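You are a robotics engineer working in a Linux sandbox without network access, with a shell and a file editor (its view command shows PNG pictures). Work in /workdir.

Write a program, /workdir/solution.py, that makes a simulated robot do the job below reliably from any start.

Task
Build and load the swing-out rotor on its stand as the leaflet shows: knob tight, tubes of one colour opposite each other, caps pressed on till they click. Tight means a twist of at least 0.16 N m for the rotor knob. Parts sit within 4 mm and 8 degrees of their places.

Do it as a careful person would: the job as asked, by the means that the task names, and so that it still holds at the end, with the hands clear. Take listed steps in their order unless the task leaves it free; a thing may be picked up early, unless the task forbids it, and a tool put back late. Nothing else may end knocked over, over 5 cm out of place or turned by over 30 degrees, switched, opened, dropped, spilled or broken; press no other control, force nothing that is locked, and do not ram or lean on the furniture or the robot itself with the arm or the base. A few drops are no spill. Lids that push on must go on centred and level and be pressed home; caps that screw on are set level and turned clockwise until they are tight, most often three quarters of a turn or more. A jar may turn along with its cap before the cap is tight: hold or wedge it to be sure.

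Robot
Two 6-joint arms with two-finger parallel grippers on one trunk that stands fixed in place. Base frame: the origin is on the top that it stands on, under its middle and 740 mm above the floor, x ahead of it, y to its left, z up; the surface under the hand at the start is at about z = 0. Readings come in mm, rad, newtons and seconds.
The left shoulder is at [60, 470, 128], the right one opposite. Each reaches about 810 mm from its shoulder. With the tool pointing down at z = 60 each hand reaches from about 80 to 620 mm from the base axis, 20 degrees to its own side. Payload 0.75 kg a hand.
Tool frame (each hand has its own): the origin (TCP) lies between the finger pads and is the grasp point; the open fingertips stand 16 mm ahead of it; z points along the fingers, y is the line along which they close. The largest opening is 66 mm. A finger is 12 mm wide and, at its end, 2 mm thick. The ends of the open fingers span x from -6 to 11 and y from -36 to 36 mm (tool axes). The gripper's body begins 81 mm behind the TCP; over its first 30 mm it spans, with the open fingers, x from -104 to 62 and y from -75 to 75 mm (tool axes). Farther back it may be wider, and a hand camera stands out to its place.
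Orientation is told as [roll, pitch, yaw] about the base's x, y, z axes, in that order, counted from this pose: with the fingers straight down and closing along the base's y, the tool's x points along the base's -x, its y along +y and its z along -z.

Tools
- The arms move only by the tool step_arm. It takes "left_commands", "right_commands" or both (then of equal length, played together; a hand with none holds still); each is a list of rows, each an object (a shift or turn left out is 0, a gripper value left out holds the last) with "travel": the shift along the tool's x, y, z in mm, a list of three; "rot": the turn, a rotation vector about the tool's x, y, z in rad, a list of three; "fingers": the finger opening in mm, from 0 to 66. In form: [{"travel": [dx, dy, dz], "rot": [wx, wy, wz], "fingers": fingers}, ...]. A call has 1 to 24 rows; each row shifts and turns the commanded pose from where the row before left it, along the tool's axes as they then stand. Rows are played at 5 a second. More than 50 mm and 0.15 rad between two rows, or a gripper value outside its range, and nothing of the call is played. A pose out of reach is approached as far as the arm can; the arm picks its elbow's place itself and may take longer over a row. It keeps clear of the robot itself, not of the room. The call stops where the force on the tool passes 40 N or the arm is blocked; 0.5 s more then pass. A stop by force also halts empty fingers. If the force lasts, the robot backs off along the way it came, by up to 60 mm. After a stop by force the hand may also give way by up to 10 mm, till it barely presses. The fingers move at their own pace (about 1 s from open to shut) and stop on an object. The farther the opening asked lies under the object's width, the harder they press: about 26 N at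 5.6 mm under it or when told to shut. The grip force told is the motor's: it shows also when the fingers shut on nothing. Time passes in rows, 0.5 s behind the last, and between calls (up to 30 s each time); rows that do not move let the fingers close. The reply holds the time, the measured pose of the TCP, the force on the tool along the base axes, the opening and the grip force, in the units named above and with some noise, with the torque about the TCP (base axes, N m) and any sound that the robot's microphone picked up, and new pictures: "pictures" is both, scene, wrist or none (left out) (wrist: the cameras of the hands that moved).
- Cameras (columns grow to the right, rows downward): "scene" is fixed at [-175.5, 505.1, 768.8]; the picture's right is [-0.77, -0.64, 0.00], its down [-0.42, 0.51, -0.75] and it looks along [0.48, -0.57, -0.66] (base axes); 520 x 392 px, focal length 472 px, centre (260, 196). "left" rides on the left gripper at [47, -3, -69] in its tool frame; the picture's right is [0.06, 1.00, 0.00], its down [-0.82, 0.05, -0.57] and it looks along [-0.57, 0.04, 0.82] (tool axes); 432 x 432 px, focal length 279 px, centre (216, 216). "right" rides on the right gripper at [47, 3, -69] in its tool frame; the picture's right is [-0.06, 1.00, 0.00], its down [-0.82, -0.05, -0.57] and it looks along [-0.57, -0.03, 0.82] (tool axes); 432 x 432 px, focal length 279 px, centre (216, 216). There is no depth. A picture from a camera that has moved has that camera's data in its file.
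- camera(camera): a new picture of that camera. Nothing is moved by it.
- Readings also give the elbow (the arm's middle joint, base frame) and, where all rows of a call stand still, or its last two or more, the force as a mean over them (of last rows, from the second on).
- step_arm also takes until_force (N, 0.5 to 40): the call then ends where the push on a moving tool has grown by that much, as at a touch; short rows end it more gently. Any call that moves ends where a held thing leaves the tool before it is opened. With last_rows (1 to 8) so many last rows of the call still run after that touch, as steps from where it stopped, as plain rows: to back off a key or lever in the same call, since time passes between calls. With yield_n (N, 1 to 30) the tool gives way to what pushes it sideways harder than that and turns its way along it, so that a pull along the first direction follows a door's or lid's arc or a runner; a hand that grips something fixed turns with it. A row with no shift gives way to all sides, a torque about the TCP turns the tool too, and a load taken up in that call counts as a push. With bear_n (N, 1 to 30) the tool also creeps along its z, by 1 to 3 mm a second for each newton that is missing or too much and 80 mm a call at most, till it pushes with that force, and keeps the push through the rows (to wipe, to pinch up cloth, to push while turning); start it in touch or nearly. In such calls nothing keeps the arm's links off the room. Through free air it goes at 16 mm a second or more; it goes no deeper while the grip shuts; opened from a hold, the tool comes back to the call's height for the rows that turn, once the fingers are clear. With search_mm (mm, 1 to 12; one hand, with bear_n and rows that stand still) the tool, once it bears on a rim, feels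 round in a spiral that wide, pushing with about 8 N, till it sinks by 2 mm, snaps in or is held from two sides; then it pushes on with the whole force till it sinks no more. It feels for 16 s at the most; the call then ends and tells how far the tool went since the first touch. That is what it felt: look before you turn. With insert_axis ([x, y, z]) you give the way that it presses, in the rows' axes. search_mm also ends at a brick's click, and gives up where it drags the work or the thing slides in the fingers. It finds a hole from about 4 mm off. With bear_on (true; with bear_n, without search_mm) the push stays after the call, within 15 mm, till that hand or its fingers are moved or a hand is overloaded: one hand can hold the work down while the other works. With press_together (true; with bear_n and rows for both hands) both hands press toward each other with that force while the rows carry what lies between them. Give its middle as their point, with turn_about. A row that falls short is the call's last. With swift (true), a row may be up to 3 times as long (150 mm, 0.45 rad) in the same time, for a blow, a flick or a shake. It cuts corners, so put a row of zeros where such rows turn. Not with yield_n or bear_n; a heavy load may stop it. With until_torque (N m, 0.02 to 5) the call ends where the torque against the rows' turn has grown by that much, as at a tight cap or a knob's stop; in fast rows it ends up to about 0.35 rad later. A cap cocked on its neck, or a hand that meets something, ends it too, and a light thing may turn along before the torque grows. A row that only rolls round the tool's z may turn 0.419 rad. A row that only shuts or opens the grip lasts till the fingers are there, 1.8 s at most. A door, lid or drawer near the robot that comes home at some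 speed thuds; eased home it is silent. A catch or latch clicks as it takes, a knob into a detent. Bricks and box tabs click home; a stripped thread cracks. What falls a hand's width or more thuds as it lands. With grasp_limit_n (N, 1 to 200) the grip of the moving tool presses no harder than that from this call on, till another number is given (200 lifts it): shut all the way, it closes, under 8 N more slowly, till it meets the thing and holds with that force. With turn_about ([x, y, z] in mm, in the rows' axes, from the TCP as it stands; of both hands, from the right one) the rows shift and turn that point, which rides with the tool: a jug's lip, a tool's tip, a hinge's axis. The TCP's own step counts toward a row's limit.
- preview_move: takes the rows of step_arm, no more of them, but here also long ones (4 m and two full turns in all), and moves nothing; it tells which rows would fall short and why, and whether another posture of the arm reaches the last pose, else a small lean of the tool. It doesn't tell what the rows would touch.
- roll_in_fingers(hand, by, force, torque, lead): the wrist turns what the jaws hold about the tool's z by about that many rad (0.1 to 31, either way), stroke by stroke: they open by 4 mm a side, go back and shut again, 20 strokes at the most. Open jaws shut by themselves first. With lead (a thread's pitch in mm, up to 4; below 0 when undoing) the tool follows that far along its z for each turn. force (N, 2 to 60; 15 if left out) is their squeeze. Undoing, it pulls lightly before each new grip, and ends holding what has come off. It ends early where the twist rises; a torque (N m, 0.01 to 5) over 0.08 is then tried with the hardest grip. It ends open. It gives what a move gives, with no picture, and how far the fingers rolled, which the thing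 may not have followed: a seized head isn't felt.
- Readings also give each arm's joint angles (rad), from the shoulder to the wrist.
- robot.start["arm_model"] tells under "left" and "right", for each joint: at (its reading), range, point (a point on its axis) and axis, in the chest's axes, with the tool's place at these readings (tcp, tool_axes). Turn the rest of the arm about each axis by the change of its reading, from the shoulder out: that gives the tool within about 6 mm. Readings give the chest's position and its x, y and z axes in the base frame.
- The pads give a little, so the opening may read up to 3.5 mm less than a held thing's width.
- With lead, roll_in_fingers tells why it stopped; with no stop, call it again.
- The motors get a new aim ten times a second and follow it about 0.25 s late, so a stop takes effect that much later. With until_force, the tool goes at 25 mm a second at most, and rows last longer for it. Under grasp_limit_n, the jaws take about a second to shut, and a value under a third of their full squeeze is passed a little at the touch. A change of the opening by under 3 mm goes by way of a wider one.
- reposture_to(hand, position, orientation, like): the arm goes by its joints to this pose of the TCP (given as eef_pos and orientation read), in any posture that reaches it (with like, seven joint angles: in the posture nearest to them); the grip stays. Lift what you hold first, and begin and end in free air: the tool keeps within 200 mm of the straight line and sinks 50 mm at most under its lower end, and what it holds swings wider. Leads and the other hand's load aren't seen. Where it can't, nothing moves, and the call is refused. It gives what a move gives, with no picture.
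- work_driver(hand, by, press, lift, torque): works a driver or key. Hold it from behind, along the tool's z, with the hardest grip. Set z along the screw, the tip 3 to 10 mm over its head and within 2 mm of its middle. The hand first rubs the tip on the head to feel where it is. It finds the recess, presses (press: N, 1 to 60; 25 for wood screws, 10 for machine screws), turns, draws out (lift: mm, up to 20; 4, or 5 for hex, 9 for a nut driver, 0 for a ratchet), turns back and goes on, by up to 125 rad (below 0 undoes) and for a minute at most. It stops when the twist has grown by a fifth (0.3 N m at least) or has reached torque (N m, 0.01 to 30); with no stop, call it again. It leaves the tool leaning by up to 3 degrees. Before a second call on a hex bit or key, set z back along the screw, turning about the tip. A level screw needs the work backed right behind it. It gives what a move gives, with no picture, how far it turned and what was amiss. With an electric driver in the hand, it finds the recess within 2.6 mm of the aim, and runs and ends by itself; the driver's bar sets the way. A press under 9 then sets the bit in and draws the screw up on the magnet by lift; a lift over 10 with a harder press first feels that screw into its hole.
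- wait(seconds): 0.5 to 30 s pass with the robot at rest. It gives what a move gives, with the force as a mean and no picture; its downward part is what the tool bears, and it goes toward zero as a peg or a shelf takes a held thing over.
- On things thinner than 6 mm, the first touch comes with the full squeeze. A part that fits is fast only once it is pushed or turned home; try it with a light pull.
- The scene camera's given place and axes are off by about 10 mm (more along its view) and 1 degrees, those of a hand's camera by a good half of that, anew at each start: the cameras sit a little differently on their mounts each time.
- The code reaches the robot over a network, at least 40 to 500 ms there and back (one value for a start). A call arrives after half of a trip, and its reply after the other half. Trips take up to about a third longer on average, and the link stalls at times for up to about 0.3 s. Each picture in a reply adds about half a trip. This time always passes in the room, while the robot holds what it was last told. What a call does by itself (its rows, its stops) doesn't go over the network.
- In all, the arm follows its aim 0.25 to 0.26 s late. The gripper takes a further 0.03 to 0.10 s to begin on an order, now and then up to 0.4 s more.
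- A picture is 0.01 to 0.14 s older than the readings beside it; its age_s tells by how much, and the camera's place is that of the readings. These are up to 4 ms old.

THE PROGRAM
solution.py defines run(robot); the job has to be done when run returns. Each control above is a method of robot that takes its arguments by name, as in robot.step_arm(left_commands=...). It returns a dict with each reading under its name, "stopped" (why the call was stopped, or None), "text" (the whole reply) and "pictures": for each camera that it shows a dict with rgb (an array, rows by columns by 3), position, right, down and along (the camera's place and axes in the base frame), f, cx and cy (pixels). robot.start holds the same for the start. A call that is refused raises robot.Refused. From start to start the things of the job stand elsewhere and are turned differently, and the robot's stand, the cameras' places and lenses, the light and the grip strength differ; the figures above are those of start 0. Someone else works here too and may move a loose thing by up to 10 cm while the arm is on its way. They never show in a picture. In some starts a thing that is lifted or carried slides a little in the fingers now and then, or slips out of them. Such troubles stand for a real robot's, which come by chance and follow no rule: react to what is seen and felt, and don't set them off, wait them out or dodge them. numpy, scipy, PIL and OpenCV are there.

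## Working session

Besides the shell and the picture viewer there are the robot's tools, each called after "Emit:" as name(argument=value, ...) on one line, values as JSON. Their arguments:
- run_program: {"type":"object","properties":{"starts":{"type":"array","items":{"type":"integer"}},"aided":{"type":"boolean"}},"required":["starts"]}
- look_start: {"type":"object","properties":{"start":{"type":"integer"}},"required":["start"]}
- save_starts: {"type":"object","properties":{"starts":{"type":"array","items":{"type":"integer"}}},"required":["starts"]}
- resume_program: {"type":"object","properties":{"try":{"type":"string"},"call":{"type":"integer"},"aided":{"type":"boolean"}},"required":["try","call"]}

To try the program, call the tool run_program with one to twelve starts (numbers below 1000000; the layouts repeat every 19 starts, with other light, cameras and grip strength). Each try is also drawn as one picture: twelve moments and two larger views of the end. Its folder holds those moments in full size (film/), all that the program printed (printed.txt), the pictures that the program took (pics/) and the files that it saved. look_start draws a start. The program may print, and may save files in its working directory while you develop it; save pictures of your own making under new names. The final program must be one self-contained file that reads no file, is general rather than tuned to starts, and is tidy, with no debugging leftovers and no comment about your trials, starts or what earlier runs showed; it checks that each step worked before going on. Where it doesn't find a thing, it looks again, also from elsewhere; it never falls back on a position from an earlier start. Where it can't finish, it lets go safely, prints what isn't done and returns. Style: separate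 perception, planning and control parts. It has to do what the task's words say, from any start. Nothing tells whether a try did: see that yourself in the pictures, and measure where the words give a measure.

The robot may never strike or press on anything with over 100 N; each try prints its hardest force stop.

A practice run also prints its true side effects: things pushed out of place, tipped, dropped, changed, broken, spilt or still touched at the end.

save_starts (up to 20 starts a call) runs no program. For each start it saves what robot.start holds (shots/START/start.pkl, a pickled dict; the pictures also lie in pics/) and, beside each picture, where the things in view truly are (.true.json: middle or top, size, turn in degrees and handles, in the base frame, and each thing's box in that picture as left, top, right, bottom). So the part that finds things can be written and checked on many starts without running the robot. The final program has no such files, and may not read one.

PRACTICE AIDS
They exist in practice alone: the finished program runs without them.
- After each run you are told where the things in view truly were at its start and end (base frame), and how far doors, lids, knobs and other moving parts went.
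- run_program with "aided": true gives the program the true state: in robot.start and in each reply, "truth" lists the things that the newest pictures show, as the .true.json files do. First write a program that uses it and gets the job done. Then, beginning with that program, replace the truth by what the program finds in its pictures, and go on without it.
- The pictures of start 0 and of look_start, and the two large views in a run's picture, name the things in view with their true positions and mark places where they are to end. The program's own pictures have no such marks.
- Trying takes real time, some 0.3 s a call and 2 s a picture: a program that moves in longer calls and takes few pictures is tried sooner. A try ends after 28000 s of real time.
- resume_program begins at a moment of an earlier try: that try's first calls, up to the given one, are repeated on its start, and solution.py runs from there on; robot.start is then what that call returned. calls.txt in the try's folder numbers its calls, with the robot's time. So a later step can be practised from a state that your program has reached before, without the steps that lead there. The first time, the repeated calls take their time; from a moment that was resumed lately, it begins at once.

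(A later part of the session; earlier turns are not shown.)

```bash
cd /workdir; cat src/50_planning.py
```

```text
# ======================================================================================
# Planning
# ======================================================================================

@dataclass
class Handling:
    """How a kind of part is gripped and mounted."""

    width: float  # between the fingers
    pinches: tuple  # heights on the part at which it is pinched for mounting, the best first
    spare_pinches: tuple  # further heights that do for turning it over on the table
    entry: float  # how far above its place it begins to slide in
    hover: float  # how far above its place it is clear of everything
    most_tilt: float = 60 * DEG
    release: float = 0.0  # how far above its place the fingers must let go of it
    shortfall: float = 5.0  # how much higher than that it may stick and still slide home


HANDLING = {
    ROTOR: Handling(38, (24,), (), 35, 76, 50 * DEG, shortfall=10),
    COLLAR: Handling(32, (10.5,), (6,), 20, 40, 40 * DEG),
    KNOB: Handling(37.5, (19,), (15,), 8, 28, 0, release=3),
    BUCKET: Handling(38, (80, 85), (48, 10), 75, 95),
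    ADAPTER: Handling(29.6, (89,), (50, 10), 87, 107, release=9),
    CAP: Handling(41.6, (38,), (46, 17), 10, 65, 40 * DEG),
    **{shape: Handling(21, (114,), (65,), 94, 114, 70 * DEG, release=2) for shape in TUBES},
}
HEADINGS = np.arange(24) * 15 * DEG
STANDOFF = 60.0
SPREAD_TO_TAKE = 16.0  # how much wider than a part the fingers open to come round it
SPREAD_TO_LEAVE = 11.0
HEADROOM = 130.0  # over this height a hand passes above anything that stands on the table
JOINT_LEVERS = np.array([420, 420, 320, 130, 200, 90])
BEST_SIGHT = 22 * DEG  # from the fingers' line to the middle of the part of the picture that they leave free
WRIST_STROKE = 2.4  # how far the wrist rolls to either side when it turns the knob


def lift_for(part):
    """How far a part must rise to be clear of where it rests."""
    if part.perched:
        return HANDLING[part.shape].hover if part.posture == "upright" else 50.0
    return 66.0 if part.shape in TUBES and part.posture == "upright" else 30.0


def hover_over(place):
    """How far above a place a part is clear of everything."""
    return HANDLING[place.shape].hover if place.seat else lift_for(Part(place.shape, place.pose))


def spins_at(place):
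    """The turns about its own axis, counted in headings, with which a part may go to a place."""
    play = 0 if place.seat else 30 * DEG if Part(place.shape, place.pose).posture == "lying" else math.pi
    return np.flatnonzero(np.abs(wrap(HEADINGS, place.shape.period or HEADINGS[1])) < play + 0.01)


class Grasps:
    """The ways to hold a part: tool poses in its axes, by kind of grasp and heading."""

    def __init__(self, part):
        shape, handling = part.shape, HANDLING[part.shape]
        kinds = []
        for rank, height in enumerate(handling.pinches + handling.spare_pinches):
            for tilt in np.arange(-180, 180, 10) * DEG:
                between_fingers = shape.height - height if math.cos(tilt) > 0 else height
                if between_fingers < 30 or abs(math.sin(tilt)) > 0.8:
                    kinds.append((rank, height, tilt))
        rank, height, tilt = np.array(kinds).T[..., None]
        self.twist = wrap(bearing(part.pose[2]), HEADINGS[1]) * (part.posture == "lying")  # levels the fingers
        pinch_point = PINCH_POINT * [shape is not KNOB, 1, 1]
        self.poses = shift(z=height) @ hand_attitude(HEADINGS + self.twist, tilt) @ shift(*-pinch_point)
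        self.drawbacks = np.minimum(rank, 1)
        self.for_mounting = (rank < len(handling.pinches)) & (np.abs(tilt) < handling.most_tilt + 0.01)

    def aligned(self, place):
        """A place on the table, turned so that the level grasps stay level there."""
        return place if place.seat else place.turned(-self.twist)


@dataclass
class Transfer:
    """A way to take a part to a place."""

    arm: "Arm"
    part: Part
    grasp: np.ndarray  # the tool's pose in the part's axes
    place: Place
    cost: float
    drag: np.ndarray  # the shift by which the closing fingers roll a lying part aside

    @property
    def goal(self):
        return self.place.pose

    @property
    def hover(self):
        return hover_over(self.place)


class Planner:
    """Chooses grasps, viewpoints and paths that keep the arms clear of everything."""

    ROOMY = 30.0
    AWKWARD = 4.5  # the cost from which a transfer has little slack for a slip
    MOST_REMOVALS = 7

    def __init__(self, scene, arms):
        self.scene, self.things, self.arms = scene, scene.things, arms
        self.mishaps = {arm: [] for arm in arms}  # tool poses that did not work out
        self.removed = []  # parts that were shifted on the table, once for each time
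        self.chance = np.random.default_rng(0)

    def partner(self, arm):
        return next(other for other in self.arms if other is not arm)

    def gaps(self, points, radii, ignore=(), extra=()):
        """How far balls stay from the room, as far as it matters."""
        gaps = np.minimum(points[..., 2] - radii, self.ROOMY)
        radii = np.broadcast_to(radii, gaps.shape)
        for thing in self.things + [Part(BERTH, np.eye(4))]:
            if thing not in ignore:
                near = norm(points - thing.middle) - radii < thing.size + self.ROOMY
                if near.any():
                    gaps[near] = np.minimum(gaps[near], thing.distance(points[near]) - radii[near])
        for balls in extra:
            gaps = np.minimum(gaps, balls.distance(points.reshape(-1, 3)).reshape(gaps.shape) - radii)
        return gaps

    def clearance(self, arm, postures, extra=()):
        """How far an arm, with what it holds, stays from the room in each posture."""
        balls = arm_balls(arm.model.chain, postures, arm.opening)
        gaps = self.gaps(balls.centres, balls.radii, [arm.load], extra).min(axis=1)
        if arm.load:
            points = apply(arm.model.chain.tool(postures) @ arm.hold, skin(arm.load.shape))
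            gaps = np.minimum(gaps, self.gaps(points, 2.0, [arm.load], extra).min(axis=1))
        return gaps

    def pose_costs(self, arm, tools, opening, part, pose):
        """How awkward each tool pose is; infinite where it is out of reach or blocked."""
        postures = arm.model.chain.solve(tools)
        slack = Chain.slack(postures)
        costs = np.full(len(tools), np.inf)
        able = slack > 0.03
        balls = arm_balls(arm.model.chain, postures[able], opening)
        gaps = self.gaps(balls.centres, balls.radii, [part])
        for solid in part.shape.solids[1:] if part.shape.period else ():
            gaps = np.minimum(gaps, solid.distance(apply(inverse(pose), balls.centres)) - balls.radii)
        tight = np.maximum(np.min(gaps / (0.4 + 0.05 * balls.radii), axis=1), 1e-3)
        costs[able] = np.where(tight > 1, 1.5 / tight, np.inf) + 0.04 / slack[able] + 0.1 * postures[able, 3] ** 2
        for mishap in self.mishaps[arm]:
            apart = (tools - mishap)[:, :3] / [0.7, 0.7, 0.7, 80]
            costs += np.exp(-np.sum(apart**2, axis=(1, 2)))
        return costs

    def visit_costs(self, arm, part, pose, grasps, rise, wanted=True, spread=SPREAD_TO_TAKE):
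        """How awkward it is to come to each wanted grasp along the fingers and to leave it straight up."""
        tools = pose @ grasps
        width = HANDLING[part.shape].width
        camera_up, askew, upward = np.moveaxis(tools[..., 2, :3], -1, 0)
        costs = 0.5 * (np.arccos(np.clip(-upward, -1, 1)) / (30 * DEG)) ** 2 + 0.15 * (camera_up > 0.1) + 8 * askew**2
        most_askew = 0.15 if lean(pose) < 0.15 else 0.55
        costs[~(wanted & (upward < 0.05) & (np.abs(askew) < most_askew))] = np.inf
        for back, up, opening in ((0, 0, width + spread), (0, rise, width), (0, 0, width), (0, rise / 2, width),
                                  (STANDOFF / 2, 0, width + spread), (STANDOFF, 0, WIDE_OPEN)):
            able = np.isfinite(costs)
            if able.any():
                costs[able] += self.pose_costs(arm, shift(z=up) @ tools[able] @ shift(z=-back), opening, part, pose) / 2
        return costs

    def taking_costs(self, arm, part, grasps, wanted=True):
        """The costs of picking a part up, by drag, kind of grasp and heading, and the drags."""
        sideways = unit(np.cross(UP, part.pose[:3, 2]))
        asides = (0, 6, -6, 11, -11) if part.posture == "lying" and not part.perched else (0,)
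        drags = shift(*np.outer(sideways, asides))
        costs = [self.visit_costs(arm, part, drag @ part.pose, grasps.poses, lift_for(part), wanted) + (aside / 7) ** 2
                 for drag, aside in zip(drags, asides)]
        return np.array(costs) + grasps.drawbacks, drags

    def leaving_costs(self, arm, part, place, grasps, wanted=True, spread=SPREAD_TO_TAKE):
        release = HANDLING[part.shape].release if place.seat else 0
        return self.visit_costs(arm, part, shift(z=release) @ place.pose, grasps, hover_over(place) - release, wanted, spread)

    def transfer(self, part, place):
        """The best way to take a part to a place, or None."""
        grasps = Grasps(part)
        place, spins = grasps.aligned(place), spins_at(place)
        found = []
        for arm in self.arms:
            taking, drags = self.taking_costs(arm, part, grasps, grasps.for_mounting | (place.seat is None))
            leaving = self.leaving_costs(arm, part, place, grasps.poses, np.isfinite(taking).any(axis=(0, 2))[:, None])
            costs = np.array([taking + np.roll(leaving, -spin, axis=1) for spin in spins])
            spin, drag, kind, heading = np.unravel_index(costs.argmin(), costs.shape)
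            found.append(Transfer(arm, part, grasps.poses[kind, heading], place.turned(HEADINGS[spins[spin]]), costs.min(), drags[drag]))
        return min((way for way in found if np.isfinite(way.cost)), key=lambda way: way.cost, default=None)

    def first_leg(self, part, goal, stops):
        """The first transfer of the easiest way to a goal that may lead over stopovers, or None."""
        grasps, places = Grasps(part), [goal] + stops
        legs = np.full((len(places) + 1, len(places)), np.inf)  # from each place, and last from where the part is
        for arm in self.arms:
            visits = []
            for place in places:
                costs = self.leaving_costs(arm, part, grasps.aligned(place), grasps.poses, grasps.for_mounting | (place.seat is None))
                visits.append(np.min([np.roll(costs, -spin, axis=1) for spin in spins_at(place)], axis=0))
            visits = np.array(visits)
            takings = [*visits + grasps.drawbacks, self.taking_costs(arm, part, grasps)[0].min(axis=0)]
            legs = np.minimum(legs, [np.min(taking + visits, axis=(1, 2)) for taking in takings])
        efforts = legs**2 + 6
        totals = efforts[-1] + dijkstra(efforts[:-1].T, indices=0)
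        note('  route', part.shape.name, totals.min(), totals.argmin()); self.totals, self.legs, self.stops = totals, legs, places  #dbg
        ways = (self.transfer(part, places[index]) for index in np.argsort(totals)[:np.isfinite(totals).sum()])
        return next(filter(None, ways), None)

    def adapted(self, way):
        """A transfer made to suit the way the part now sits in the fingers, or None."""
        grasp, spins = inverse(way.arm.hold), HEADINGS[spins_at(way.place)]
        costs = self.leaving_costs(way.arm, way.part, way.place, turn("z", spins) @ grasp, spread=SPREAD_TO_LEAVE - 2)
        costs += np.abs(wrap(spins))
        return replace(way, grasp=grasp, place=way.place.turned(spins[costs.argmin()])) if np.isfinite(costs).any() else None

    def free_spots(self, part, radius, count, shunned=()):
        """Roomy places of the floor that an arm reaches well, the best first."""
        floor, axis = self.scene.floor, self.scene.stand.foot
        room = np.min([thing.distance(floor + [0, 0, 8]) - 110 * (thing in shunned) for thing in self.things if thing is not part], axis=0)
        room = np.minimum(room, norm(floor - axis) - ROTOR.radius - 10)
        shoulders = sorted((arm.model.chain.shoulder[:2, 3] for arm in self.arms), key=lambda point: norm(point - axis[:2]))
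        stretch = np.min(((cdist(floor[:, :2], shoulders) - 380) / 120) ** 4 + [0, 1], axis=1)
        costs = norm(floor - part.foot) / 200 + (80 / np.maximum(room, 1)) ** 3 + stretch
        costs[room < radius + 22] = np.inf
        spots = []
        while len(spots) < count and np.isfinite(costs.min()):
            spots.append(floor[costs.argmin()])
            costs[norm(floor - spots[-1]) < 70] = np.inf
        return [shift(*spot) for spot in spots]

    def resting_places(self, part, shunned=()):
        """Places on the table where a part can be left, standing rather than lying."""
        shape = part.shape
        poses = [] if shape in TUBES else self.free_spots(part, shape.radius, 16, shunned)
        if shape is not ROTOR:
            level = shift(-shape.height / 2, 0, shape.radius) @ turn("y", math.pi / 2)
            poses += [spot @ turn("z", heading) @ level for index, spot in enumerate(self.free_spots(part, part.size, 12, shunned))
                      for heading in HEADINGS[index % 4::4]]
        return [Place(shape, None, pose) for pose in poses]

    def removal(self, part, shunned=()):
        """A transfer that takes a part to a better place on the table, or None."""
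        if self.removed.count(part) >= self.MOST_REMOVALS:
            return None
        return next(filter(None, (self.transfer(part, place) for place in self.resting_places(part, shunned)[:40])), None)

    def obstructions(self, places):
        """The loose parts that take up the room needed at these places, the tallest first."""
        shape = places[0].shape
        if shape is ROTOR:
            room, margin = [Block((0, -40, 0), (91, 40, 200), self.scene.stand.pose @ quarter) for quarter in QUARTERS], 14
        else:
            room, margin = [Part(shape, place.pose) for place in places], 4
        parts = [part for part in self.scene.loose() if part.shape is not ROTOR
                 and min(space.distance(apply(part.pose, skin(part.shape))).min() for space in room) < margin]
        return sorted(parts, key=lambda part: -part.middle[2])

    def pairing(self, places):
        """Gives each loose part the place that makes the transfers easiest: (part, place, transfer or None)."""
        parts = self.scene.loose(*(place.shape for place in places))
        ways = {(part, place): None if self.obstructions([place]) else self.transfer(part, place)
                for part in parts for place in places if part.shape is place.shape}
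        plans = [list(zip(parts, order)) for order in itertools.permutations(places, len(parts))]
        plan = min((pairs for pairs in plans if all(pair in ways for pair in pairs)), default=[],
                   key=lambda pairs: sum(ways[pair].cost if ways[pair] else 30 for pair in pairs))
        return [(*pair, ways[pair]) for pair in plan]

    def relay(self, part, place, places):
        """The first transfer of a way over the table or, for a tube, over another adapter; or None."""
        stops = [other.lent_to(part.shape) for other in places if other is not place and part.shape in TUBES]
        if self.removed.count(part) < self.MOST_REMOVALS:
            stops += self.resting_places(part)
        return self.first_leg(part, place, stops)

    def next_transfer(self, places):
        """The transfer that best serves to fill these places."""
        plan = self.pairing(places)
        direct = {part: way for part, _, way in plan if way}
        clearing = (direct.get(part) or self.removal(part) for part in self.obstructions(places))
        relays = (self.relay(part, place, places) for part, place, way in plan if not self.obstructions([place])
                  and (way is None or way.cost > self.AWKWARD and part not in self.removed))
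        farthest_first = sorted(direct.values(), key=lambda way: -norm(way.goal[:3, 3] - way.arm.model.chain.shoulder[:3, 3]))
        making_room = (self.removal(other, [part]) for part, _, _ in plan for other in self.neighbours(part))
        for way in filter(None, itertools.chain(clearing, relays, farthest_first, making_room)):
            if way.place.seat is None:
                self.removed.append(way.part)
            return way
        raise NoWay(f"the {plan[0][0].shape.name} cannot be taken to its place" if plan else f"no {places[0].shape.name} was found")

    def neighbours(self, part):
        """The parts that rest close to this one and can be moved, the nearest first."""
        others = [other for other in self.scene.loose() if other is not part and norm(other.middle - part.middle) < 140
                  and (other.shape not in TUBES or other.posture == "lying")]
        return sorted(others, key=lambda other: norm(other.middle - part.middle))

    def lookout(self, way):
        """A posture in which the other arm is clear of a transfer and sees its end, or None."""
        arm, shape, chain = way.arm, way.part.shape, way.arm.model.chain
        postures = [chain.solve(shift(z=up) @ pose @ way.grasp @ shift(z=-back)) for pose in (way.goal, way.part.pose)
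                    for up, back in ((way.hover, 0), (0, 0), (0, STANDOFF), (way.hover + 40, 0))]
        postures += [arm.joints, *np.linspace(postures[3], postures[7], 5)[1:-1]]
        if shape is KNOB:
            postures += [np.r_[posture[:5], roll] for posture in postures[1:3] for roll in np.linspace(-3, 3, 12)]
        busy = [arm_balls(chain, posture, HANDLING[shape].width) for posture in postures]
        targets = way.goal[:3, 3] + line((0, 0, way.hover - 25), (0, 0, way.hover + 0.7 * shape.height), 8)[:, :3]
        busy.append(Balls(targets[[0, -1]], np.full(2, shape.radius + 10.0)))
        own_eye = (chain.tool(postures[0]) @ arm.model.mount)[:3, 3]
        choices = self.viewpoints(self.partner(arm), targets, 220, 35 * DEG, busy, [way.part, self.scene.stand], [own_eye], busy[:1])
        return choices[0][1] if choices else None

    def blind_spot(self, unseen, visited):
        """The middle of the largest patch of unseen spots within reach; failing that, the stand's foot."""
        shoulders = [arm.model.chain.shoulder[:3, 3] for arm in self.arms]
        unseen = unseen[cdist(unseen, shoulders).min(axis=1) < 700]
        for point in visited:
            unseen = unseen[norm(unseen - point) > 130]
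        if len(unseen) == 0:
            return self.scene.stand.foot + [0, 0, 20]
        return unseen[np.argmax(np.sum(cdist(unseen, unseen) < 110, axis=1))]

    def path(self, arm, goal):
        """Postures that lead an arm to the goal posture."""
        extra = [self.partner(arm).balls]
        start = arm.joints
        ends = np.array([start, goal])
        at_ends = self.clearance(arm, ends, extra)

        def length(*route):
            return norm(np.diff(route, axis=0) * JOINT_LEVERS).sum()

        def clear(here, there):
            postures = np.linspace(here, there, 3 + int(length(here, there) / 10))
            needed = np.min(at_ends - 1 + margin / 160 * cdist(postures * JOINT_LEVERS, ends * JOINT_LEVERS), axis=1)
            return np.all(self.clearance(arm, postures, extra) >= np.minimum(needed, margin))

        above = [self.raised(arm, end) for end in ends]
        for margin, count in ((24, 100), (16, 150), (8, 250)):
            for route in ([start, *above, goal], [start, goal]):
                if all(map(clear, route, route[1:])):
                    return route[1:]
            from_start, to_goal = [], []
            for node in sorted(self.waypoints(arm, ends, count, margin, extra), key=lambda node: length(start, node, goal)):
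                entered, left = clear(start, node), clear(node, goal)
                if entered and left:
                    return [node, goal]
                from_start += [node] * bool(entered)
                to_goal += [node] * bool(left)
            pairs = sorted(itertools.product(from_start, to_goal), key=lambda pair: length(start, *pair, goal))
            for index in np.unique(np.geomspace(1, len(pairs), 60).astype(int)) if pairs else ():
                if clear(*pairs[index - 1]):
                    return [*pairs[index - 1], goal]
        raise NoWay(f"there is no clear way for the {arm.side} arm")

    def raised(self, arm, joints):
        """The posture straight above this one that comes nearest to having headroom."""
        chain = arm.model.chain
        tool = chain.tool(joints)
        lowest = apply(tool @ arm.hold, skin(arm.load.shape))[:, 2].min() if arm.load else tool[2, 3] - 20
        postures = chain.solve(shift(z=np.linspace(max(HEADROOM - lowest, 0), 0, 6)) @ tool)
        return next(iter(postures[Chain.slack(postures) > 0.03]), joints)

    def waypoints(self, arm, ends, count, margin, extra):
        """Clear postures above and beside the direct way between two postures."""
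        shares = np.clip(self.chance.uniform(-0.3, 1.3, (count, 1)), 0, 1)
        aside = self.chance.normal(0, 1, (2, count)) * self.chance.uniform(0, 120, count)
        direct = ends[0] + shares * (ends[1] - ends[0])
        postures = arm.model.chain.solve(shift(*aside, self.chance.uniform(0, 200, count)) @ arm.model.chain.tool(direct))
        postures = np.clip(postures, Chain.LOWER + 0.05, Chain.UPPER - 0.05)
        return postures[self.clearance(arm, postures, extra) >= margin]

    def viewpoints(self, arm, targets, distance, elevation, busy=(), ignore=(), earlier=(), screens=()):
        """Postures from which an arm's camera sees points well, each with its cost, the best first."""
        middle = targets.mean(axis=0)
        heading, steepness, away = (axis.ravel() for axis in np.meshgrid(
            HEADINGS, np.arange(15, 90, 10) * DEG, distance * np.array([0.85, 1, 1.2, 1.45, 1.8])))
        sight = turn("y", -BEST_SIGHT)[:3, 2]
        tools = (shift(*middle) @ hand_attitude(heading, math.pi / 2 - steepness - BEST_SIGHT)
                 @ shift(*(-arm.model.mount[:3, 3] - away[:, None] * sight).T))
        postures = arm.model.chain.solve(tools)
        eyes = (tools @ arm.model.mount)[:, :3, 3]
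        costs = 4 * np.abs(np.log(away / distance)) + ((steepness - elevation) / (25 * DEG)) ** 2 + 0.3 * postures[:, 3] ** 2
        costs += norm((postures - arm.joints) * JOINT_LEVERS) / 1000
        for eye in earlier:
            costs += 6 * np.exp(-(norm(unit(eyes - middle) - unit(eye - middle)) / 0.5) ** 2)
        able = np.flatnonzero((Chain.slack(postures) > 0.08) & (tools[:, 2, 3] > HEADROOM) & (tools[:, 0, 3] > 0))
        able = able[self.clearance(arm, postures[able], busy) > 22]
        screens = [thing for thing in self.things if thing.shape.opaque and thing not in ignore] + list(screens)
        able = able[np.argsort(costs[able])[:40]]
        for index in able:
            costs[index] += 8 * np.mean(np.any([screen.hides(targets, eyes[index]) for screen in screens], axis=0))
        return [(costs[index], postures[index]) for index in able[np.argsort(costs[able])]]
```

```bash
cd /workdir; cat src/60_control.py src/70_job.py
```

```text
# ======================================================================================
# Control
# ======================================================================================

class LagModel:
    """Learns how far each joint comes to rest from its command, through weight and friction."""

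    def __init__(self):
        # For each joint: sag per load, friction, friction per load, and a slowly wandering rest.
        self.terms = np.zeros((6, 4))
        self.terms[1:3, 0] = 0.002, 0.004
        self.terms[:, 1] = -0.004, -0.005, -0.007, -0.001, -0.002, -0.005
        self.doubt = np.tile(np.diag([0.002, 0.002, 0.001, 0.002]) ** 2, (6, 1, 1))

    @staticmethod
    def _causes(chain, joints, way):
        upper, fore, tool = chain.frames(joints)
        wrist = apply(fore, [300, 0, 0])
        masses = [(8.2, apply(upper, [40, 0, 205])), (5.2, apply(fore, [140, 0, 0])),
                  (6.9, apply(tool, [-12, 0, -108]))]
        load = np.zeros(6)
        for joint, pivot, borne in ((1, upper[:3, 3], masses), (2, fore[:3, 3], masses[1:]), (4, wrist, masses[2:])):
            load[joint] = sum(weight * np.cross(UP, at - pivot) @ upper[:3, 1] for weight, at in borne) / 1000
        return np.column_stack([load, way, way * np.abs(load), np.ones(6)])

    def lag(self, chain, joints, way):
        return (self._causes(chain, joints, way) * self.terms).sum(axis=1)

    def learn(self, chain, joints, way, lag, travel):
        self.doubt[:, 3, 3] += 0.001**2 + 0.003**2 * min(norm(travel), 1.0)
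        for joint, causes in enumerate(self._causes(chain, joints, way)):
            if abs(way[joint]) > 0.99:
                gain = self.doubt[joint] @ causes / (causes @ self.doubt[joint] @ causes + 0.002**2)
                self.terms[joint] += gain * np.clip(lag[joint] - causes @ self.terms[joint], -0.03, 0.03)
                self.doubt[joint] -= np.outer(gain, causes @ self.doubt[joint])

    def load_changed(self):
        self.doubt[[1, 2, 4], 3, 3] += 0.006**2


class Arm:
    """Moves one arm in terms of joint angles and true poses."""

    ROWS_PER_CALL = 24
    STILL = {"travel": [0.0, 0.0, 0.0]}
    SOFTNESS = np.array([12, 5.5, 4, 12, 8, 20]) * 1e-6  # of the joints, in rad for each N mm

    def __init__(self, robot, side):
        self.robot, self.side = robot, side
        self.model = ArmModel(robot.start, side)
        self.told = self.model.readings.chain
        self.lags = LagModel()
        self.way = np.zeros(6)  # which way each joint moved last
        self.load = None  # the part in the fingers
        self.hold = np.eye(4)  # its pose in tool axes
        self.heard_click = False
        self._read(robot.start)
        self.command = self.joints.copy()  # the motors' aim
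        self.relabel = np.zeros(6)  # how far from that aim the robot counts its rows since a stop
        self.command_known = False

    @property
    def tool(self):
        return self.model.chain.tool(self.joints)

    @property
    def balls(self):
        return arm_balls(self.model.chain, self.joints, self.opening)

    def _read(self, reply):
        self.reply = reply
        self.joints = self.model.readings.joints(reply)
        self.opening = reply[self.side + "_gripper_width"]
        self.twist = reply[self.side + "_torque"][2]
        self.heard_click |= any(sound in str(reply.get("heard")) for sound in ("click", "snap"))
        if self.load:
            self.load.pose = self.tool @ self.hold

    def _step(self, rows, **options):
        lag = self.joints - self.command
        self._read(self.robot.step_arm(**{self.side + "_commands": rows}, **options))
        self.command_known &= not self.reply["stopped"] and "out of reach" not in self.reply["text"]
        if self.reply["stopped"]:
            self.command, self.relabel = self.joints - lag, lag
        if self.load and not self.grips(self.load.shape):
            name, self.load = self.load.shape.name, None
            raise Trouble(f"the {name} slipped out of the fingers")
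        if self.reply["stopped"] and "torque grew" not in self.reply["text"]:
            raise Trouble(f"the {self.side} arm was stopped: {self.reply['stopped']}")

    def grips(self, shape):
        return -7 < self.opening - HANDLING[shape].width < 3

    def take_hold_of_command(self):
        """Gives the arm, in free air, an absolute command from which relative rows can be counted."""
        if not self.command_known:
            command = self._command_for(self.joints)
            try:
                self._read(self.robot.reposture_to(**self.model.readings.posture_request(command)))
            except self.robot.Refused:
                return
            self.command, self.relabel, self.command_known = command, np.zeros(6), True

    def _command_for(self, joints):
        return np.clip(joints - self.lags.lag(self.told, joints, self.way), Chain.LOWER - 0.03, Chain.UPPER + 0.03)

    def send(self, commands, **options):
        """Plays joint commands as they are, one row each; tells whether all were played."""
        for first in range(0, len(commands), self.ROWS_PER_CALL):
            batch = np.array(commands[first:first + self.ROWS_PER_CALL])
            tools = self.told.tool(np.vstack([self.command, batch]) + self.relabel)
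            steps = [difference(inverse(a) @ b, np.eye(4)) for a, b in zip(tools, tools[1:])]
            try:
                self._step([{"travel": step[:3].tolist(), "rot": step[3:].tolist()} for step in steps], **options)
            finally:
                if not self.reply["stopped"]:
                    self.command = batch[-1]
            if self.reply["stopped"]:
                return False
        return True

    def follow(self, postures, pace=40.0, free=True):
        """Goes through postures at up to pace mm a row; in free air it learns its lag."""
        start = self.joints
        corners = np.vstack([start, postures])
        fine = np.vstack([start] + [np.linspace(a, b, 21)[1:] for a, b in zip(corners, corners[1:])])
        tools = self.told.tool(fine)
        spin = Rotation.from_matrix(tools[1:, :3, :3] @ tools[:-1, :3, :3].transpose(0, 2, 1)).magnitude()
        effort = np.maximum(norm(np.diff(tools[:, :3, 3], axis=0)), 330 * spin)
        progress = np.r_[0, np.cumsum(effort + 1e-6)]
        strides = [0.3 * pace]
        while sum(strides) < progress[-1]:
            strides.insert(len(strides) // 2, min(0.3 + 0.35 * (len(strides) // 2), 1) * pace)
        stops = np.cumsum(strides) * progress[-1] / sum(strides)
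        commands, last = [self.command], start
        for joints in np.column_stack([np.interp(stops, progress, column) for column in fine.T]):
            self.way = np.clip(self.way + (joints - last) / 0.0012, -1, 1)
            command, last = self._command_for(joints), joints
            step = difference(self.told.tool(command), self.told.tool(commands[-1]))
            pieces = math.ceil(max(norm(step[:3]) / 48, norm(step[3:]) / 0.144, 1e-9))
            commands += list(np.linspace(commands[-1], command, pieces + 1)[1:])
        self.send(commands[1:])
        if free and self.command_known:
            self.lags.learn(self.told, self.joints, self.way, self.joints - self.command, self.joints - start)

    def glide(self, tool, pace=20.0, free=True):
        """Moves the tool along a straight line."""
        start = self.tool
        step = difference(tool, start)
        shares = np.linspace(0, 1, 2 + int(norm(step[:3]) / 6))[1:]
        postures = self.model.chain.solve(np.array([nudge(start, share * step) for share in shares]))
        if Chain.slack(postures).min() < -0.03:
            raise NoWay(f"a pose is out of the {self.side} arm's reach")
        self.follow(postures, pace, free)

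    def roll(self, angle, stride=0.4, **options):
        """Rolls the hand about its fingers' line; tells whether it got all the way."""
        self.way[5] = np.sign(angle)
        goal = self.command + [0, 0, 0, 0, 0, angle]
        return self.send(np.linspace(self.command, goal, math.ceil(abs(angle) / stride) + 1)[1:], **options)

    def bear_down(self, force):
        """Winds the soft joints up until the tool presses straight down with about this force."""
        torques = self.told.jacobian(self.joints)[2] * -force
        self.way = np.where(np.abs(torques) > 200, np.sign(torques), self.way)
        self.send(np.linspace(self.command, self._command_for(self.joints) + self.SOFTNESS * torques, 4)[[1, 2, 3, 3, 3]])

    def grip(self, opening):
        self._step([{"fingers": float(min(opening, WIDE_OPEN))}, self.STILL])

    def look(self):
        self._step([self.STILL], pictures="wrist")
        return View(self.model, self.reply)


# ======================================================================================
# The job
# ======================================================================================

class Job:
    """Works through the leaflet, one part at a time, and looks again whenever a step goes wrong."""

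    MOST_STEPS = 70
    MOST_TROUBLES = 16
    MOST_SKEW = 1.4 * DEG

    def __init__(self, robot):
        self.robot = robot
        self.arms = [Arm(robot, side) for side in SIDES]
        self.scene = Scene([arm.model for arm in self.arms])
        self.planner = Planner(self.scene, self.arms)
        self.hands = Hands(self.scene, self.planner)
        self.regripped = []  # mounted parts that were gripped again, once for each time
        self.askew = []

    def take_stock(self):
        """Finds all parts, if need be by looking into the corners that the survey leaves out."""
        scene = self.scene
        views = self.hands.survey()
        if scene.stand is None:
            scene.learn(views)
        else:
            scene.update(views)
        if scene.missing() and scene.mounted(ROTOR):
            views += self.hands.look_at_assembly()
            scene.update(views)
        examined, corners = [], []
        while scene.missing() and len(corners) < 6:
            hints = [hint.part for hint in scene.hints if all(norm(point - hint.part.middle) > 35 for point in examined)]
            note('missing', [s.name for s in scene.missing()], [(h.part.shape.name, *h.part.middle.round().astype(int).tolist(), round(lean(h.part.pose) / DEG), round(h.support, 2), round(h.merit, 2)) for h in scene.hints[:3]])  #dbg
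            if hints and len(examined) < 2 + len(corners):
                examined.append(hints[0].middle)
                views += self.hands.look_at(apply(hints[0].pose, hints[0].shape.colour_points), 3, 190, 55 * DEG)
            else:
                corners.append(self.planner.blind_spot(scene.unseen_floor(views), corners))
                views += self.hands.look_at(corners[-1][None], 3, 290, 60 * DEG)
            scene.update(views, examined)
        note('STOCK', [(p.shape.name, *p.middle.round().astype(int).tolist(), round(lean(p.pose) / DEG)) for p in scene.loose()])  #dbg

    def next_transfer(self):
        """What to do next, or None when nothing is left."""
        scene = self.scene
        for way in filter(None, map(self.second_grip, scene.unfastened())):
            return way
        if scene.open_places():
            return self.planner.next_transfer(scene.open_places())
        self.askew = scene.askew(self.hands.look_at_assembly())
        note('SKEW', scene.rotor_skew() / DEG)  #dbg
        if abs(scene.rotor_skew()) > self.MOST_SKEW:
            return min(filter(None, map(self.second_grip, scene.mounted(CAP)[:2])), key=lambda way: way.cost, default=None)
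        return None

    def second_grip(self, part):
        """A way to grip a mounted part again, or None if that has been tried enough."""
        return self.planner.transfer(part, self.scene.place_of(part)) if self.regripped.count(part) < 3 else None

    def work(self):
        troubles, stock_known = 0, False
        for _ in range(self.MOST_STEPS):
            way = None
            try:
                if not stock_known:
                    self.hands.stand_clear()
                    self.take_stock()
                    stock_known = True
                way = self.next_transfer()
                if way is None:
                    return
                if way.part.seat:
                    self.regripped.append(way.part)
                self.hands.carry_out(way)
            except (Trouble, self.robot.Refused) as trouble:
                print("Trouble:", trouble)
                stock_known, troubles = False, troubles + 1
                if way:
                    self.planner.mishaps[way.arm] += [way.part.pose @ way.grasp, way.goal @ way.grasp]
                if troubles > self.MOST_TROUBLES:
                    return

    def undone(self):
        """What is left to do, in words."""
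        counts = [(shape.number - len(self.scene.mounted(shape)), shape) for shapes, _, _ in LEAFLET_STEPS for shape in shapes]
        return ([f"{count} x {shape.name} not in place" for count, shape in counts if count]
                + [f"{part.shape.name} not fastened" for part in self.scene.unfastened()]
                + [f"{part.shape.name} does not sit right" for part in self.askew])


def run(robot):
    job = Job(robot)
    try:
        job.work()
    finally:
        with suppress(Trouble, robot.Refused):
            job.hands.stand_clear()
        print("Not done: " + "; ".join(job.undone()) if job.undone() else "The rotor is built and loaded.")
```

```bash
cd /workdir; cat src/65_skills.py; cat dev/drops.py dev/shim.py build.sh
```

```text
# ======================================================================================
# Control: looking around and handling parts
# ======================================================================================

# Stations high above the table, as x, y, z and the hand's heading, tilt and roll in degrees.
SURVEY = {
    "left": [(330, 260, 270, 0, 0, -30), (370, 200, 240, 0, 0, -90), (330, 190, 270, -45, 5, -110), (380, 130, 260, 0, 0, -175),
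             (270, 310, 280, 0, 0, -120), (200, 220, 270, 0, 0, -175), (220, 190, 280, 0, 0, -50), (200, 90, 270, 0, 0, 10),
             (330, 70, 250, 0, 0, 50), (350, 60, 230, -55, 25, 50), (310, 80, 260, 0, -10, -20), (330, 60, 230, -70, 25, 0),
             (240, 30, 270, -70, 5, -40), (280, -60, 240, -65, 30, 100), (260, 100, 220, 0, 25, -30)],
    "right": [(370, -420, 270, 0, 0, 0), (380, -390, 240, 0, 0, -55), (350, -370, 270, 0, -14, -115), (470, -450, 260, 0, 0, -150),
              (390, -410, 230, 10, 15, 10),
              (380, -300, 280, 0, -3, 75), (380, -240, 270, 30, 8, 120), (300, -220, 280, 45, -8, 135), (200, -170, 270, 0, 0, 200),
              (360, -170, 240, 0, 0, 90), (330, -190, 270, 45, -12, 0), (350, -170, 220, 90, 22, -80), (330, -160, 270, 0, 0, -40),
              (280, -110, 270, 60, 0, -160), (190, -130, 280, 70, -8, -165), (90, -150, 270, 0, 0, -80), (220, -150, 270, 0, 0, 20),
              (260, -30, 230, 60, 25, -75), (280, -20, 260, 65, 15, 50), (340, -40, 230, 50, 20, -110)],
}
PARKING = {"left": (330, 330, 300, 0, 0, -25), "right": (370, -410, 300, 0, 0, 10)}


def station_pose(x, y, z, *angles):
    return shift(x, y, z) @ hand_attitude(*np.multiply(angles, DEG))


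class Hands:
    """What the two arms can do together."""

    # Shifts (mm) and turns (degrees) that are tried in turn when a part does not slide in.
    FUMBLES = [(0, 0, 0), (0, 0, 0), (1.2, 0, 1), (-1.2, 0, -1), (0, 1.2, -1), (0, -1.2, 1),
               (0, 0, 4), (0, 0, -4), (1.7, 1.7, 0), (-1.7, -1.7, 0), (1.7, -1.7, 0), (-1.7, 1.7, 0)]
    TIGHT = 0.3  # N m beyond the wrist's friction; well over the twist that the knob needs

    def __init__(self, scene, planner):
        self.scene, self.planner, self.arms = scene, planner, planner.arms

    @property
    def heard_click(self):
        """Whether a click was heard since the last grasp."""
        return any(arm.heard_click for arm in self.arms)

    # ---- moving and looking

    def travel(self, arm, joints, insist=True):
        if Chain.slack(joints) < -0.02:
            raise NoWay(f"a pose is out of the {arm.side} arm's reach")
        arm.take_hold_of_command()
        try:
            path = self.planner.path(arm, joints)
        except NoWay:
            if not insist:
                raise
            note('no way; parking the other arm')  #dbg
            self.park(self.planner.partner(arm), insist=False)
            path = self.planner.path(arm, joints)
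        arm.follow(path, 30 if arm.load else 45)

    def travel_to(self, arm, tool, insist=True):
        self.travel(arm, arm.model.chain.solve(tool), insist)

    def park(self, arm, insist=True):
        self.travel_to(arm, station_pose(*PARKING[arm.side]), insist)

    def look(self, arm):
        view = arm.look()
        view.screens = [self.planner.partner(arm).balls]
        return view

    def look_with_both(self):
        return [self.look(arm) for arm in self.arms]

    def survey(self):
        """Pictures of the whole table."""
        for arm in self.arms:
            self.park(arm)
        views = []
        for arm in self.arms:
            for station in SURVEY[arm.side]:
                with suppress(NoWay):
                    self.travel_to(arm, station_pose(*station))
                    views.append(self.look(arm))
            self.park(arm)
        return views

    def look_at(self, points, count, distance, elevation, ignore=()):
        """Pictures of some points from several sides."""
        views = []
        for _ in range(count):
            choices = [(cost, arm, joints) for arm in self.arms for cost, joints in self.planner.viewpoints(
                arm, points, distance, elevation, [self.planner.partner(arm).balls], ignore, [view.eye for view in views])[:1]]
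            if choices:
                _, arm, joints = min(choices, key=lambda choice: choice[0])
                with suppress(NoWay):
                    self.travel(arm, joints)
                    views.append(self.look(arm))
        return views

    def look_at_assembly(self):
        points = apply(self.scene.stand.pose, ring(70, 110, 8)[:, :3])
        return self.look_at(points, 4, 270, 40 * DEG, self.scene.mounted(STAND, *self.scene.KINDS))

    # ---- gripping and letting go

    def grasp(self, way):
        arm, part = way.arm, way.part
        note('TAKE', part.shape.name, part.middle, 'lean', round(lean(part.pose) / DEG), arm.side, 'tilt', round(math.acos(-way.grasp[2, 2]) / DEG), 'cost', way.cost, 'to', way.goal[:3, 3])  #dbg
        lookout = self.planner.lookout(way)
        if lookout is None:
            self.park(self.planner.partner(arm))
        else:
            self.travel(self.planner.partner(arm), lookout)
        self.travel_to(arm, way.drag @ part.pose @ way.grasp @ shift(z=-STANDOFF))
        views = self.look_with_both()
        fit = self.scene.fit_loose(part, [views[self.arms.index(arm)]])
        note(' refit', difference(fit.pose, part.pose) * U6, fit.support, fit.evidence); snap('take', views, part.shape, fit.pose, self.scene.things)  #dbg
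        note(' others', [(p.shape.name, round(f.support, 2), f.evidence) for p in self.scene.loose() for f in [self.scene.fit_loose(p, views)] if f.support < .5 and f.evidence > 15])  #dbg
        seen = Part(part.shape, fit.pose)
        if fit.support < 0.45 or max(norm(seen.top - part.top), norm(seen.foot - part.foot)) > 10:
            part.pose = fit.pose
            raise Trouble(f"the {part.shape.name} is not where it was")
        for other in self.scene.vanished(views):
            raise Trouble(f"a {other.shape.name} has been moved")
        part.pose = way.drag @ fit.pose
        tool = part.pose @ way.grasp
        arm.grip(HANDLING[part.shape].width + SPREAD_TO_TAKE)
        arm.glide(tool @ shift(z=-22))
        arm.glide(tool, 10)
        note(' at grasp', difference(arm.tool, tool) * U6)  #dbg
        if norm(difference(arm.tool, tool)[:3]) > 7:
            raise Trouble(f"the fingers did not get round the {part.shape.name}")
        arm.grip(0)
        note(' closed', arm.opening, arm.reply[arm.side + '_finger_force'], difference(arm.tool, tool) * U6)  #dbg
        if not arm.grips(part.shape):
            raise Trouble(f"the fingers missed the {part.shape.name}")
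        arm.load, arm.hold = part, inverse(arm.tool) @ part.pose
        arm.lags.load_changed()
        for listener in self.arms:
            listener.heard_click = False

    def lift(self, arm):
        part = arm.load
        along = part.pose[:3, 2] if lean(part.pose) < 0.2 else UP
        arm.glide(shift(*lift_for(part) * along) @ arm.tool, 12)

    def let_go(self, arm):
        """Opens the fingers and draws them back."""
        arm.load = None
        arm.lags.load_changed()
        arm.grip(max(arm.opening, 20) + 1 + SPREAD_TO_LEAVE)
        for retreat in (arm.tool @ shift(z=-STANDOFF), shift(z=STANDOFF) @ arm.tool):
            with suppress(NoWay):
                arm.glide(retreat)
                break
        arm.grip(WIDE_OPEN)

    def observe_load(self, arm):
        """Measures how the part sits in the fingers."""
        part, views = arm.load, self.look_with_both()
        fit = self.scene.fit_held(part, arm.tool, views)
        note('  held', difference(inverse(arm.tool) @ fit.pose, arm.hold) * U6, round(fit.support, 2), fit.evidence, arm.opening); snap('held', views, part.shape, fit.pose, self.scene.things)  #dbg
        if fit.support > 0.35:
            part.pose, arm.hold = fit.pose, inverse(arm.tool) @ fit.pose
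        return views

    # ---- putting parts in their places

    def carry_to(self, arm, pose, pace=10.0, free=True):
        """Moves the held part straight to a pose; returns how far off it ends."""
        arm.glide(pose @ inverse(arm.hold), pace, free)
        note('  moved', round(pose[2, 3], 1), difference(arm.load.pose, pose) * U6, 'F', arm.reply[arm.side + '_force'])  #dbg
        return arm.load.foot - pose[:3, 3]

    def bring_over(self, way):
        """Carries the part over its place and measures both; returns the transfer as it must go on."""
        arm, seat = way.arm, way.place.seat
        if seat and way.part.shape is KNOB:
            wrist = arm.model.chain.solve(way.goal @ inverse(arm.hold))[5]
            way = replace(way, place=way.place.turned(wrist + WRIST_STROKE))
        self.travel_to(arm, shift(z=way.hover) @ way.goal @ inverse(arm.hold))
        views = self.observe_load(arm)
        if seat:
            self.scene.refit_mounted(seat, views)
        if norm(difference(inverse(arm.hold), way.grasp)[3:]) > 7 * DEG:
            name, way = way.part.shape.name, None if way.part.shape is KNOB and seat else self.planner.adapted(way)
            if way is None:
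                raise NoWay(f"the {name} has turned too far in the fingers")
            self.travel_to(arm, shift(z=way.hover) @ way.goal @ inverse(arm.hold))
            self.observe_load(arm)
        return way

    def put_down(self, way):
        way = self.bring_over(way)
        self.carry_to(way.arm, shift(z=way.hover - 14) @ way.goal)
        if not self.lower(way.arm, way.goal, [*np.arange(way.hover - 32, 8, -20), -1.5]):
            self.carry_to(way.arm, shift(z=way.hover) @ way.goal, free=False)
            raise NoWay(f"the {way.part.shape.name} cannot be set down there")
        self.let_go(way.arm)
        way.part.pose = way.goal
        fit = self.scene.fit_loose(way.part, self.look_with_both())
        note(' PUT', difference(fit.pose, way.goal) * U6, fit.support)  #dbg
        if fit.support < 0.45:
            raise Trouble(f"the {way.part.shape.name} did not stay where it was put")
        way.part.pose = fit.pose

    def lower(self, arm, goal, heights):
        """Lowers the held part to these heights over a goal; tells whether nothing stopped it."""
        return all(self.carry_to(arm, shift(z=height) @ goal, 8, free=False)[2] < 6.5 for height in heights)

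    def slide_in(self, arm, goal):
        """Lowers the held part into its place; tells whether it went all the way."""
        handling = HANDLING[arm.load.shape]
        for _ in range(3):
            self.carry_to(arm, shift(z=handling.hover - 8) @ goal)
            if norm(self.carry_to(arm, shift(z=handling.entry + 4) @ goal, 8)[:2]) < 1.3:
                break
            self.carry_to(arm, shift(z=handling.hover) @ goal)
        stages = {max(handling.entry - 11, handling.release), min(handling.entry, 16), handling.release}
        home = goal[2, 3] + handling.release
        if not self.lower(arm, goal, sorted(stages, reverse=True)):
            return arm.load.foot[2] < home + handling.shortfall
        self.observe_load(arm)
        if arm.load.foot[2] > home + 3.5:
            self.carry_to(arm, shift(z=handling.release - 3) @ goal, 8, free=False)
        return arm.load.foot[2] < home + handling.shortfall

    def insert(self, way):
        way = self.bring_over(way)
        for x, y, spin in self.FUMBLES:
            if self.slide_in(way.arm, shift(x, y) @ way.goal @ turn("z", spin * DEG)) or self.heard_click:
                return way
            note(' BLOCKED')  #dbg
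            self.carry_to(way.arm, shift(z=way.hover) @ way.goal, free=False)
            way = self.bring_over(way)
        raise Trouble(f"the {way.part.shape.name} does not go into its place")

    def screw_down(self, arm):
        """Turns the gripped knob clockwise, stroke by stroke; tells whether it became tight."""
        friction = 0.12
        for _ in range(10):
            if arm.roll(WRIST_STROKE - arm.joints[5], 0.15, until_torque=0.2):
                friction = min(arm.twist, friction + 0.04)
                note('stroke', arm.twist, arm.load.foot - self.scene.stand.foot)  #dbg
            else:
                for _ in range(12):
                    arm.roll(0.035)
                    note(' step', arm.twist, friction)  #dbg
                    if arm.twist > max(friction, 0.08) + self.TIGHT:
                        return True
            knob, arm.load = arm.load, None
            arm.grip(52)
            arm.roll(-WRIST_STROKE - arm.joints[5])
            arm.load, arm.hold = knob, inverse(arm.tool) @ knob.pose
            arm.grip(0)
        return False

    def press_home(self, arm):
        """Presses the gripped cap harder and harder; tells whether it clicked."""
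        for force in (12, 17, 22):
            if not self.heard_click:
                arm.bear_down(force)
                note(' press', force, arm.load.foot - arm.load.seat.foot, arm.reply[arm.side + '_force'])  #dbg
        arm.bear_down(0)
        return self.heard_click

    def centre_rotor(self, arm):
        """Eases the rotor, by the gripped cap, into the middle of its play."""
        stand, skew = self.scene.stand.pose, self.scene.rotor_skew()
        note(' skew', skew / DEG)  #dbg
        if abs(skew) > 0.8 * DEG:
            self.carry_to(arm, stand @ turn("z", -skew) @ inverse(stand) @ arm.load.pose, 2, free=False)

    def finish_mounting(self, way):
        """Fastens the gripped part if it needs that, lets go, and sees whether it sits right."""
        arm, part = way.arm, way.part
        part.seat = way.place.seat
        try:
            if part.shape is KNOB:
                part.fastened = self.screw_down(arm)
            if part.shape is CAP and (part.fastened or self.press_home(arm)):
                self.centre_rotor(arm)
        finally:
            self.let_go(arm)
            part.pose = way.goal
            part.fastened |= part.shape is CAP and self.heard_click

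        def seen_in_place(views):
            return self.scene.settle_on(part, way.place, views, 0.45) and sits_right(part.pose, way.place)

        top = apply(way.goal, [[0, 0, part.shape.height]])
        seen = seen_in_place(self.look_with_both()) or seen_in_place(self.look_at(top, 3, 200, 45 * DEG, [part]))
        part.fastened &= part.seat is not None and part.foot[2] - way.goal[2, 3] < 2.5
        if not (seen or part.fastened):
            part.seat = None
            raise Trouble(f"the {part.shape.name} does not sit right")

    def carry_out(self, way):
        """Takes a part to its place; if that fails with the part in hand, puts it back."""
        arm, origin = way.arm, Place(way.part.shape, None, way.part.pose)
        self.grasp(way)
        if way.part.seat is None:
            try:
                self.lift(arm)
                if way.place.seat is None:
                    return self.put_down(way)
                way = self.insert(way)
            except Trouble as trouble:  #dbg
                note('TROUBLE in hand' if arm.load else 'TROUBLE', trouble)  #dbg
                if not self.heard_click: arm.load and self.put_away(replace(way, place=origin)); raise  #dbg
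            except Trouble:
                if not self.heard_click:
                    if arm.load:
                        self.put_away(replace(way, place=origin))
                    raise
        return self.finish_mounting(way)

    def put_away(self, way):
        """Leaves the held part at the place of this transfer, or else anywhere on the table."""
        with suppress(NoWay):
            way.arm.glide(shift(z=20) @ way.arm.tool)
        for place in [way.place] + self.planner.resting_places(way.part):
            choice = self.planner.adapted(replace(way, place=place))
            with suppress(NoWay):
                if choice:
                    self.put_down(choice)
                    return
        while self.carry_to(way.arm, shift(z=-10) @ way.part.pose, free=False)[2] < 5:
            pass

    def stand_clear(self):
        """Frees both hands and parks them."""
        for arm in self.arms:
            if arm.opening < WIDE_OPEN - 3:
                self.let_go(arm)
        for arm in self.arms:
            self.park(arm)



# ---- deliberate drops (development only) ----
_NAME={'rotor':ROTOR,'brass collar':COLLAR,'rotor knob':KNOB,'rotor bucket':BUCKET,'tube adapter':ADAPTER,'red sample tube':TUBES[1],'blue sample tube':TUBES[0],'bucket cap':CAP}
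_D=dict(rng=None,left=None,truth={},noway=0,dropped=[])
DROP_P=0.3
_grasp=Hands.grasp
def _grasp2(s,way):
    _D['left']=None;_grasp(s,way)
    if _D['rng'] is None: _D['rng']=np.random.default_rng(int(way.arm.robot.start['pictures']['scene']['rgb'].sum()))
    if way.part.seat is None and _D['rng'].random()<DROP_P and way.part.posture=='upright': _D['left']=int(_D['rng'].integers(2,28))
Hands.grasp=_grasp2
_step=Arm._step
def _step2(s,rows,**o):
    if s.load and s.load.seat is None and _D['left'] is not None:
        k=_D['left'];_D['left']-=len(rows)
        if k<len(rows):
            rows=[dict(r) for r in rows[:k+3]];rows[k]['fingers']=min(s.opening+9,66.);rows=(rows+[s.STILL]*3)[:24];_D['left']=None;note('NB drop',s.load.shape.name)
    try: _step(s,rows,**o)
    finally:
        if s.reply['pictures']:
            for t in s.reply.get('truth') or []: _D['truth'][(t['name'],*np.round(np.array(t['centre'])/6))]=t
Arm._step=_step2
_stock=Job.take_stock
def _stock2(s):
    _D['truth']={};_stock(s);T=[t for t in _D['truth'].values() if t['name'] in _NAME];out=[]
    for t in T:
        P=[p for p in s.scene.all_of(_NAME[t['name']]) if norm(p.middle-t['centre'])<7]
        bad=not P or abs(lean(P[0].pose)/DEG-t['tilt'])>12 and t['name']!='brass collar'
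        if bad or t['tilt']>8: out.append(('MISS ' if bad else 'ok ')+f"{_NAME[t['name']].name[:3]}{[int(x) for x in t['centre']]}t{t['tilt']}".replace(' ',''))
    out+=[f'PHANTOM {p.shape.name} {p.middle.round()}' for p in s.scene.loose() if T and not any(norm(p.middle-t['centre'])<7 for t in T)]
    for o in out: note('NB',o)
Job.take_stock=_stock2
_next=Job.next_transfer
def _next2(s):
    try: return _next(s)
    except NoWay as e: print('GIVE UP',e);return None
Job.next_transfer=_next2
_work=Job.work
def _work2(s): s.MOST_TROUBLES=16;s.MOST_STEPS=100;_work(s)
Job.work=_work2


# ---- development shim ----
import pickle as _pk, time as _time, traceback as _tb, zlib as _z
class _Rec:
    def __init__(s,r):
        s._r=r;s.start=r.start;s.Refused=r.Refused;s.f=open('log.pkl','wb');s.n=0;s._dump('start',{},r.start)
    def _dump(s,name,kw,o):
        o=dict(o);P={}
        for k,p in (o.get('pictures') or {}).items():
            p=dict(p);p['rgb']=cv2.imencode('.webp',np.ascontiguousarray(p['rgb']),[cv2.IMWRITE_WEBP_QUALITY,101])[1];P[k]=p
        o['pictures']=P;_pk.dump((name,kw,o),s.f);s.f.flush()
    def __getattr__(s,name):
        def call(**kw):
            _checkpoint(s.n)
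            try: o=getattr(s._r,name)(**kw)
            except s.Refused as e:
                print('  !! refused',name,e);raise
            s.n+=1;s._dump(name,kw,o);s.last=o
            ex=[l[:260] for l in o['text'].split('\n') if not l.startswith(('left_','right_','clock','chest','left joints','right joints','hardest','stops so'))]
            if ex: print('  !!',s.n,name,ex)
            return o
        return call
def note(*a):
    print(f'[{_REC.n} {_time.time()-_T0:.0f}s]',*[' '.join(f'{y:.1f}' for y in x.ravel()).join('()') if isinstance(x,np.ndarray) else f'{x:.2f}' if isinstance(x,float) else str(x).replace('np.float64','') for x in a])
U6=np.array([1,1,1,1/DEG,1/DEG,1/DEG])
def snap(tag,views,shape,pose,others,size=256):
    if not views: return
    p=Part(shape,pose);R=[];others=[o for o in others if o.shape is not shape or norm(o.middle-p.middle)>15]
    for v in views:
        uv,d=v.project(p.middle);h=min(max(p.size*1.2,45)*v.focal/max(d,20),216);uv=np.clip(uv,h,432-h);k=size/2/h
        A=np.array([[k,0,size/2-k*uv[0]],[0,k,size/2-k*uv[1]]])
        im=cv2.warpAffine(v.rgb,A,(size,size),flags=cv2.INTER_CUBIC);im=(255*(im/255.)**.7).astype(np.uint8)
        for q in visible_outline(shape,pose,v,in_the_way(p,others,v))[1]: cv2.circle(im,tuple(np.round((A@np.r_[q,1])*16).astype(int).tolist()),12,(255,0,255),-1,cv2.LINE_AA,4)
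        im=im[::-1,::-1,::-1].copy();cv2.putText(im,f'{_REC.n} {tag}',(2,size-4),0,.45,(0,255,255),1,cv2.LINE_AA);R.append(im)
    cv2.imwrite(f's{_REC.n:04}_{tag}_{shape.name[:3]}.jpg',np.vstack(R))
_JOB=None;_CK=open('state.pkl','wb');_floor=[None]
_init=Job.__init__
def _init2(s,r):
    global _JOB
    _init(s,r);_JOB=s
Job.__init__=_init2
def _checkpoint(n):
    j=_JOB
    if j is None or j.scene.stand is None: return
    ix=lambda p:j.scene.things.index(p) if p in j.scene.things else None
    S=dict(n=n,things=[(p.shape.name,p.pose,ix(p.seat),{k:v for k,v in vars(p).items() if k not in('shape','pose','seat')}) for p in j.scene.things],
      arms=[dict(errors=a.model.errors,told=a.model.told_mount,colour=a.model.table_colour,terms=a.lags.terms,doubt=a.lags.doubt,load=ix(a.load),v={k:getattr(a,k) for k in('way','hold','command','command_known','relabel')}) for a in j.arms])
    if _floor[0] is not j.scene.floor: _floor[0]=j.scene.floor;S['floor']=j.scene.floor.astype(np.int16)
    _pk.dump(S,_CK);_CK.flush()
def _restore(robot,S):
    robot.n=S['n']
    robot.start.setdefault('arm_model',S['start']['arm_model'])
    st=robot.start;robot.start=S['start'];j=Job(robot);robot.start=st
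    SH={s.name:s for s in list(globals().values())+list(TUBES) if isinstance(s,Shape)}
    j.scene.things[:]=[Part(SH[t[0]],t[1]) for t in S['things']]
    for p,t in zip(j.scene.things,S['things']): p.seat=None if t[2] is None else j.scene.things[t[2]];vars(p).update(t[3])
    j.scene.stand=j.scene.all_of(STAND)[0];j.scene.floor=S['floor']*1.
    for a,d in zip(j.arms,S['arms']):
        a.model.set_errors(d['errors']);a.model.table_colour=d['colour'];a.lags.terms=d['terms'];a.lags.doubt=d['doubt'];a.load=None if d['load'] is None else j.scene.things[d['load']];vars(a).update(d['v']);a._read(st)
    return j
_T0=_time.time()
Job.MOST_TROUBLES=6
np.set_printoptions(suppress=True,linewidth=200)
_run=run
def run(robot):
    global _REC
    _REC=_Rec(robot)
    try: _run(_REC)
    except BaseException as e: print('CRASH',' < '.join(f'{f.name}:{f.lineno}' for f in _tb.extract_tb(e.__traceback__)[::-1]),repr(e))
    print('real',round(_time.time()-_T0),'cpu',round(_time.process_time()))
    print(' '*2600)
#!/bin/bash
cd /workdir
if [ "$1" = final ]; then cat src/*.py | grep -v '#dbg$' > solution.py; else cat src/*.py $1 dev/shim.py > solution.py; fi
python -m py_compile solution.py && wc -l solution.py
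```

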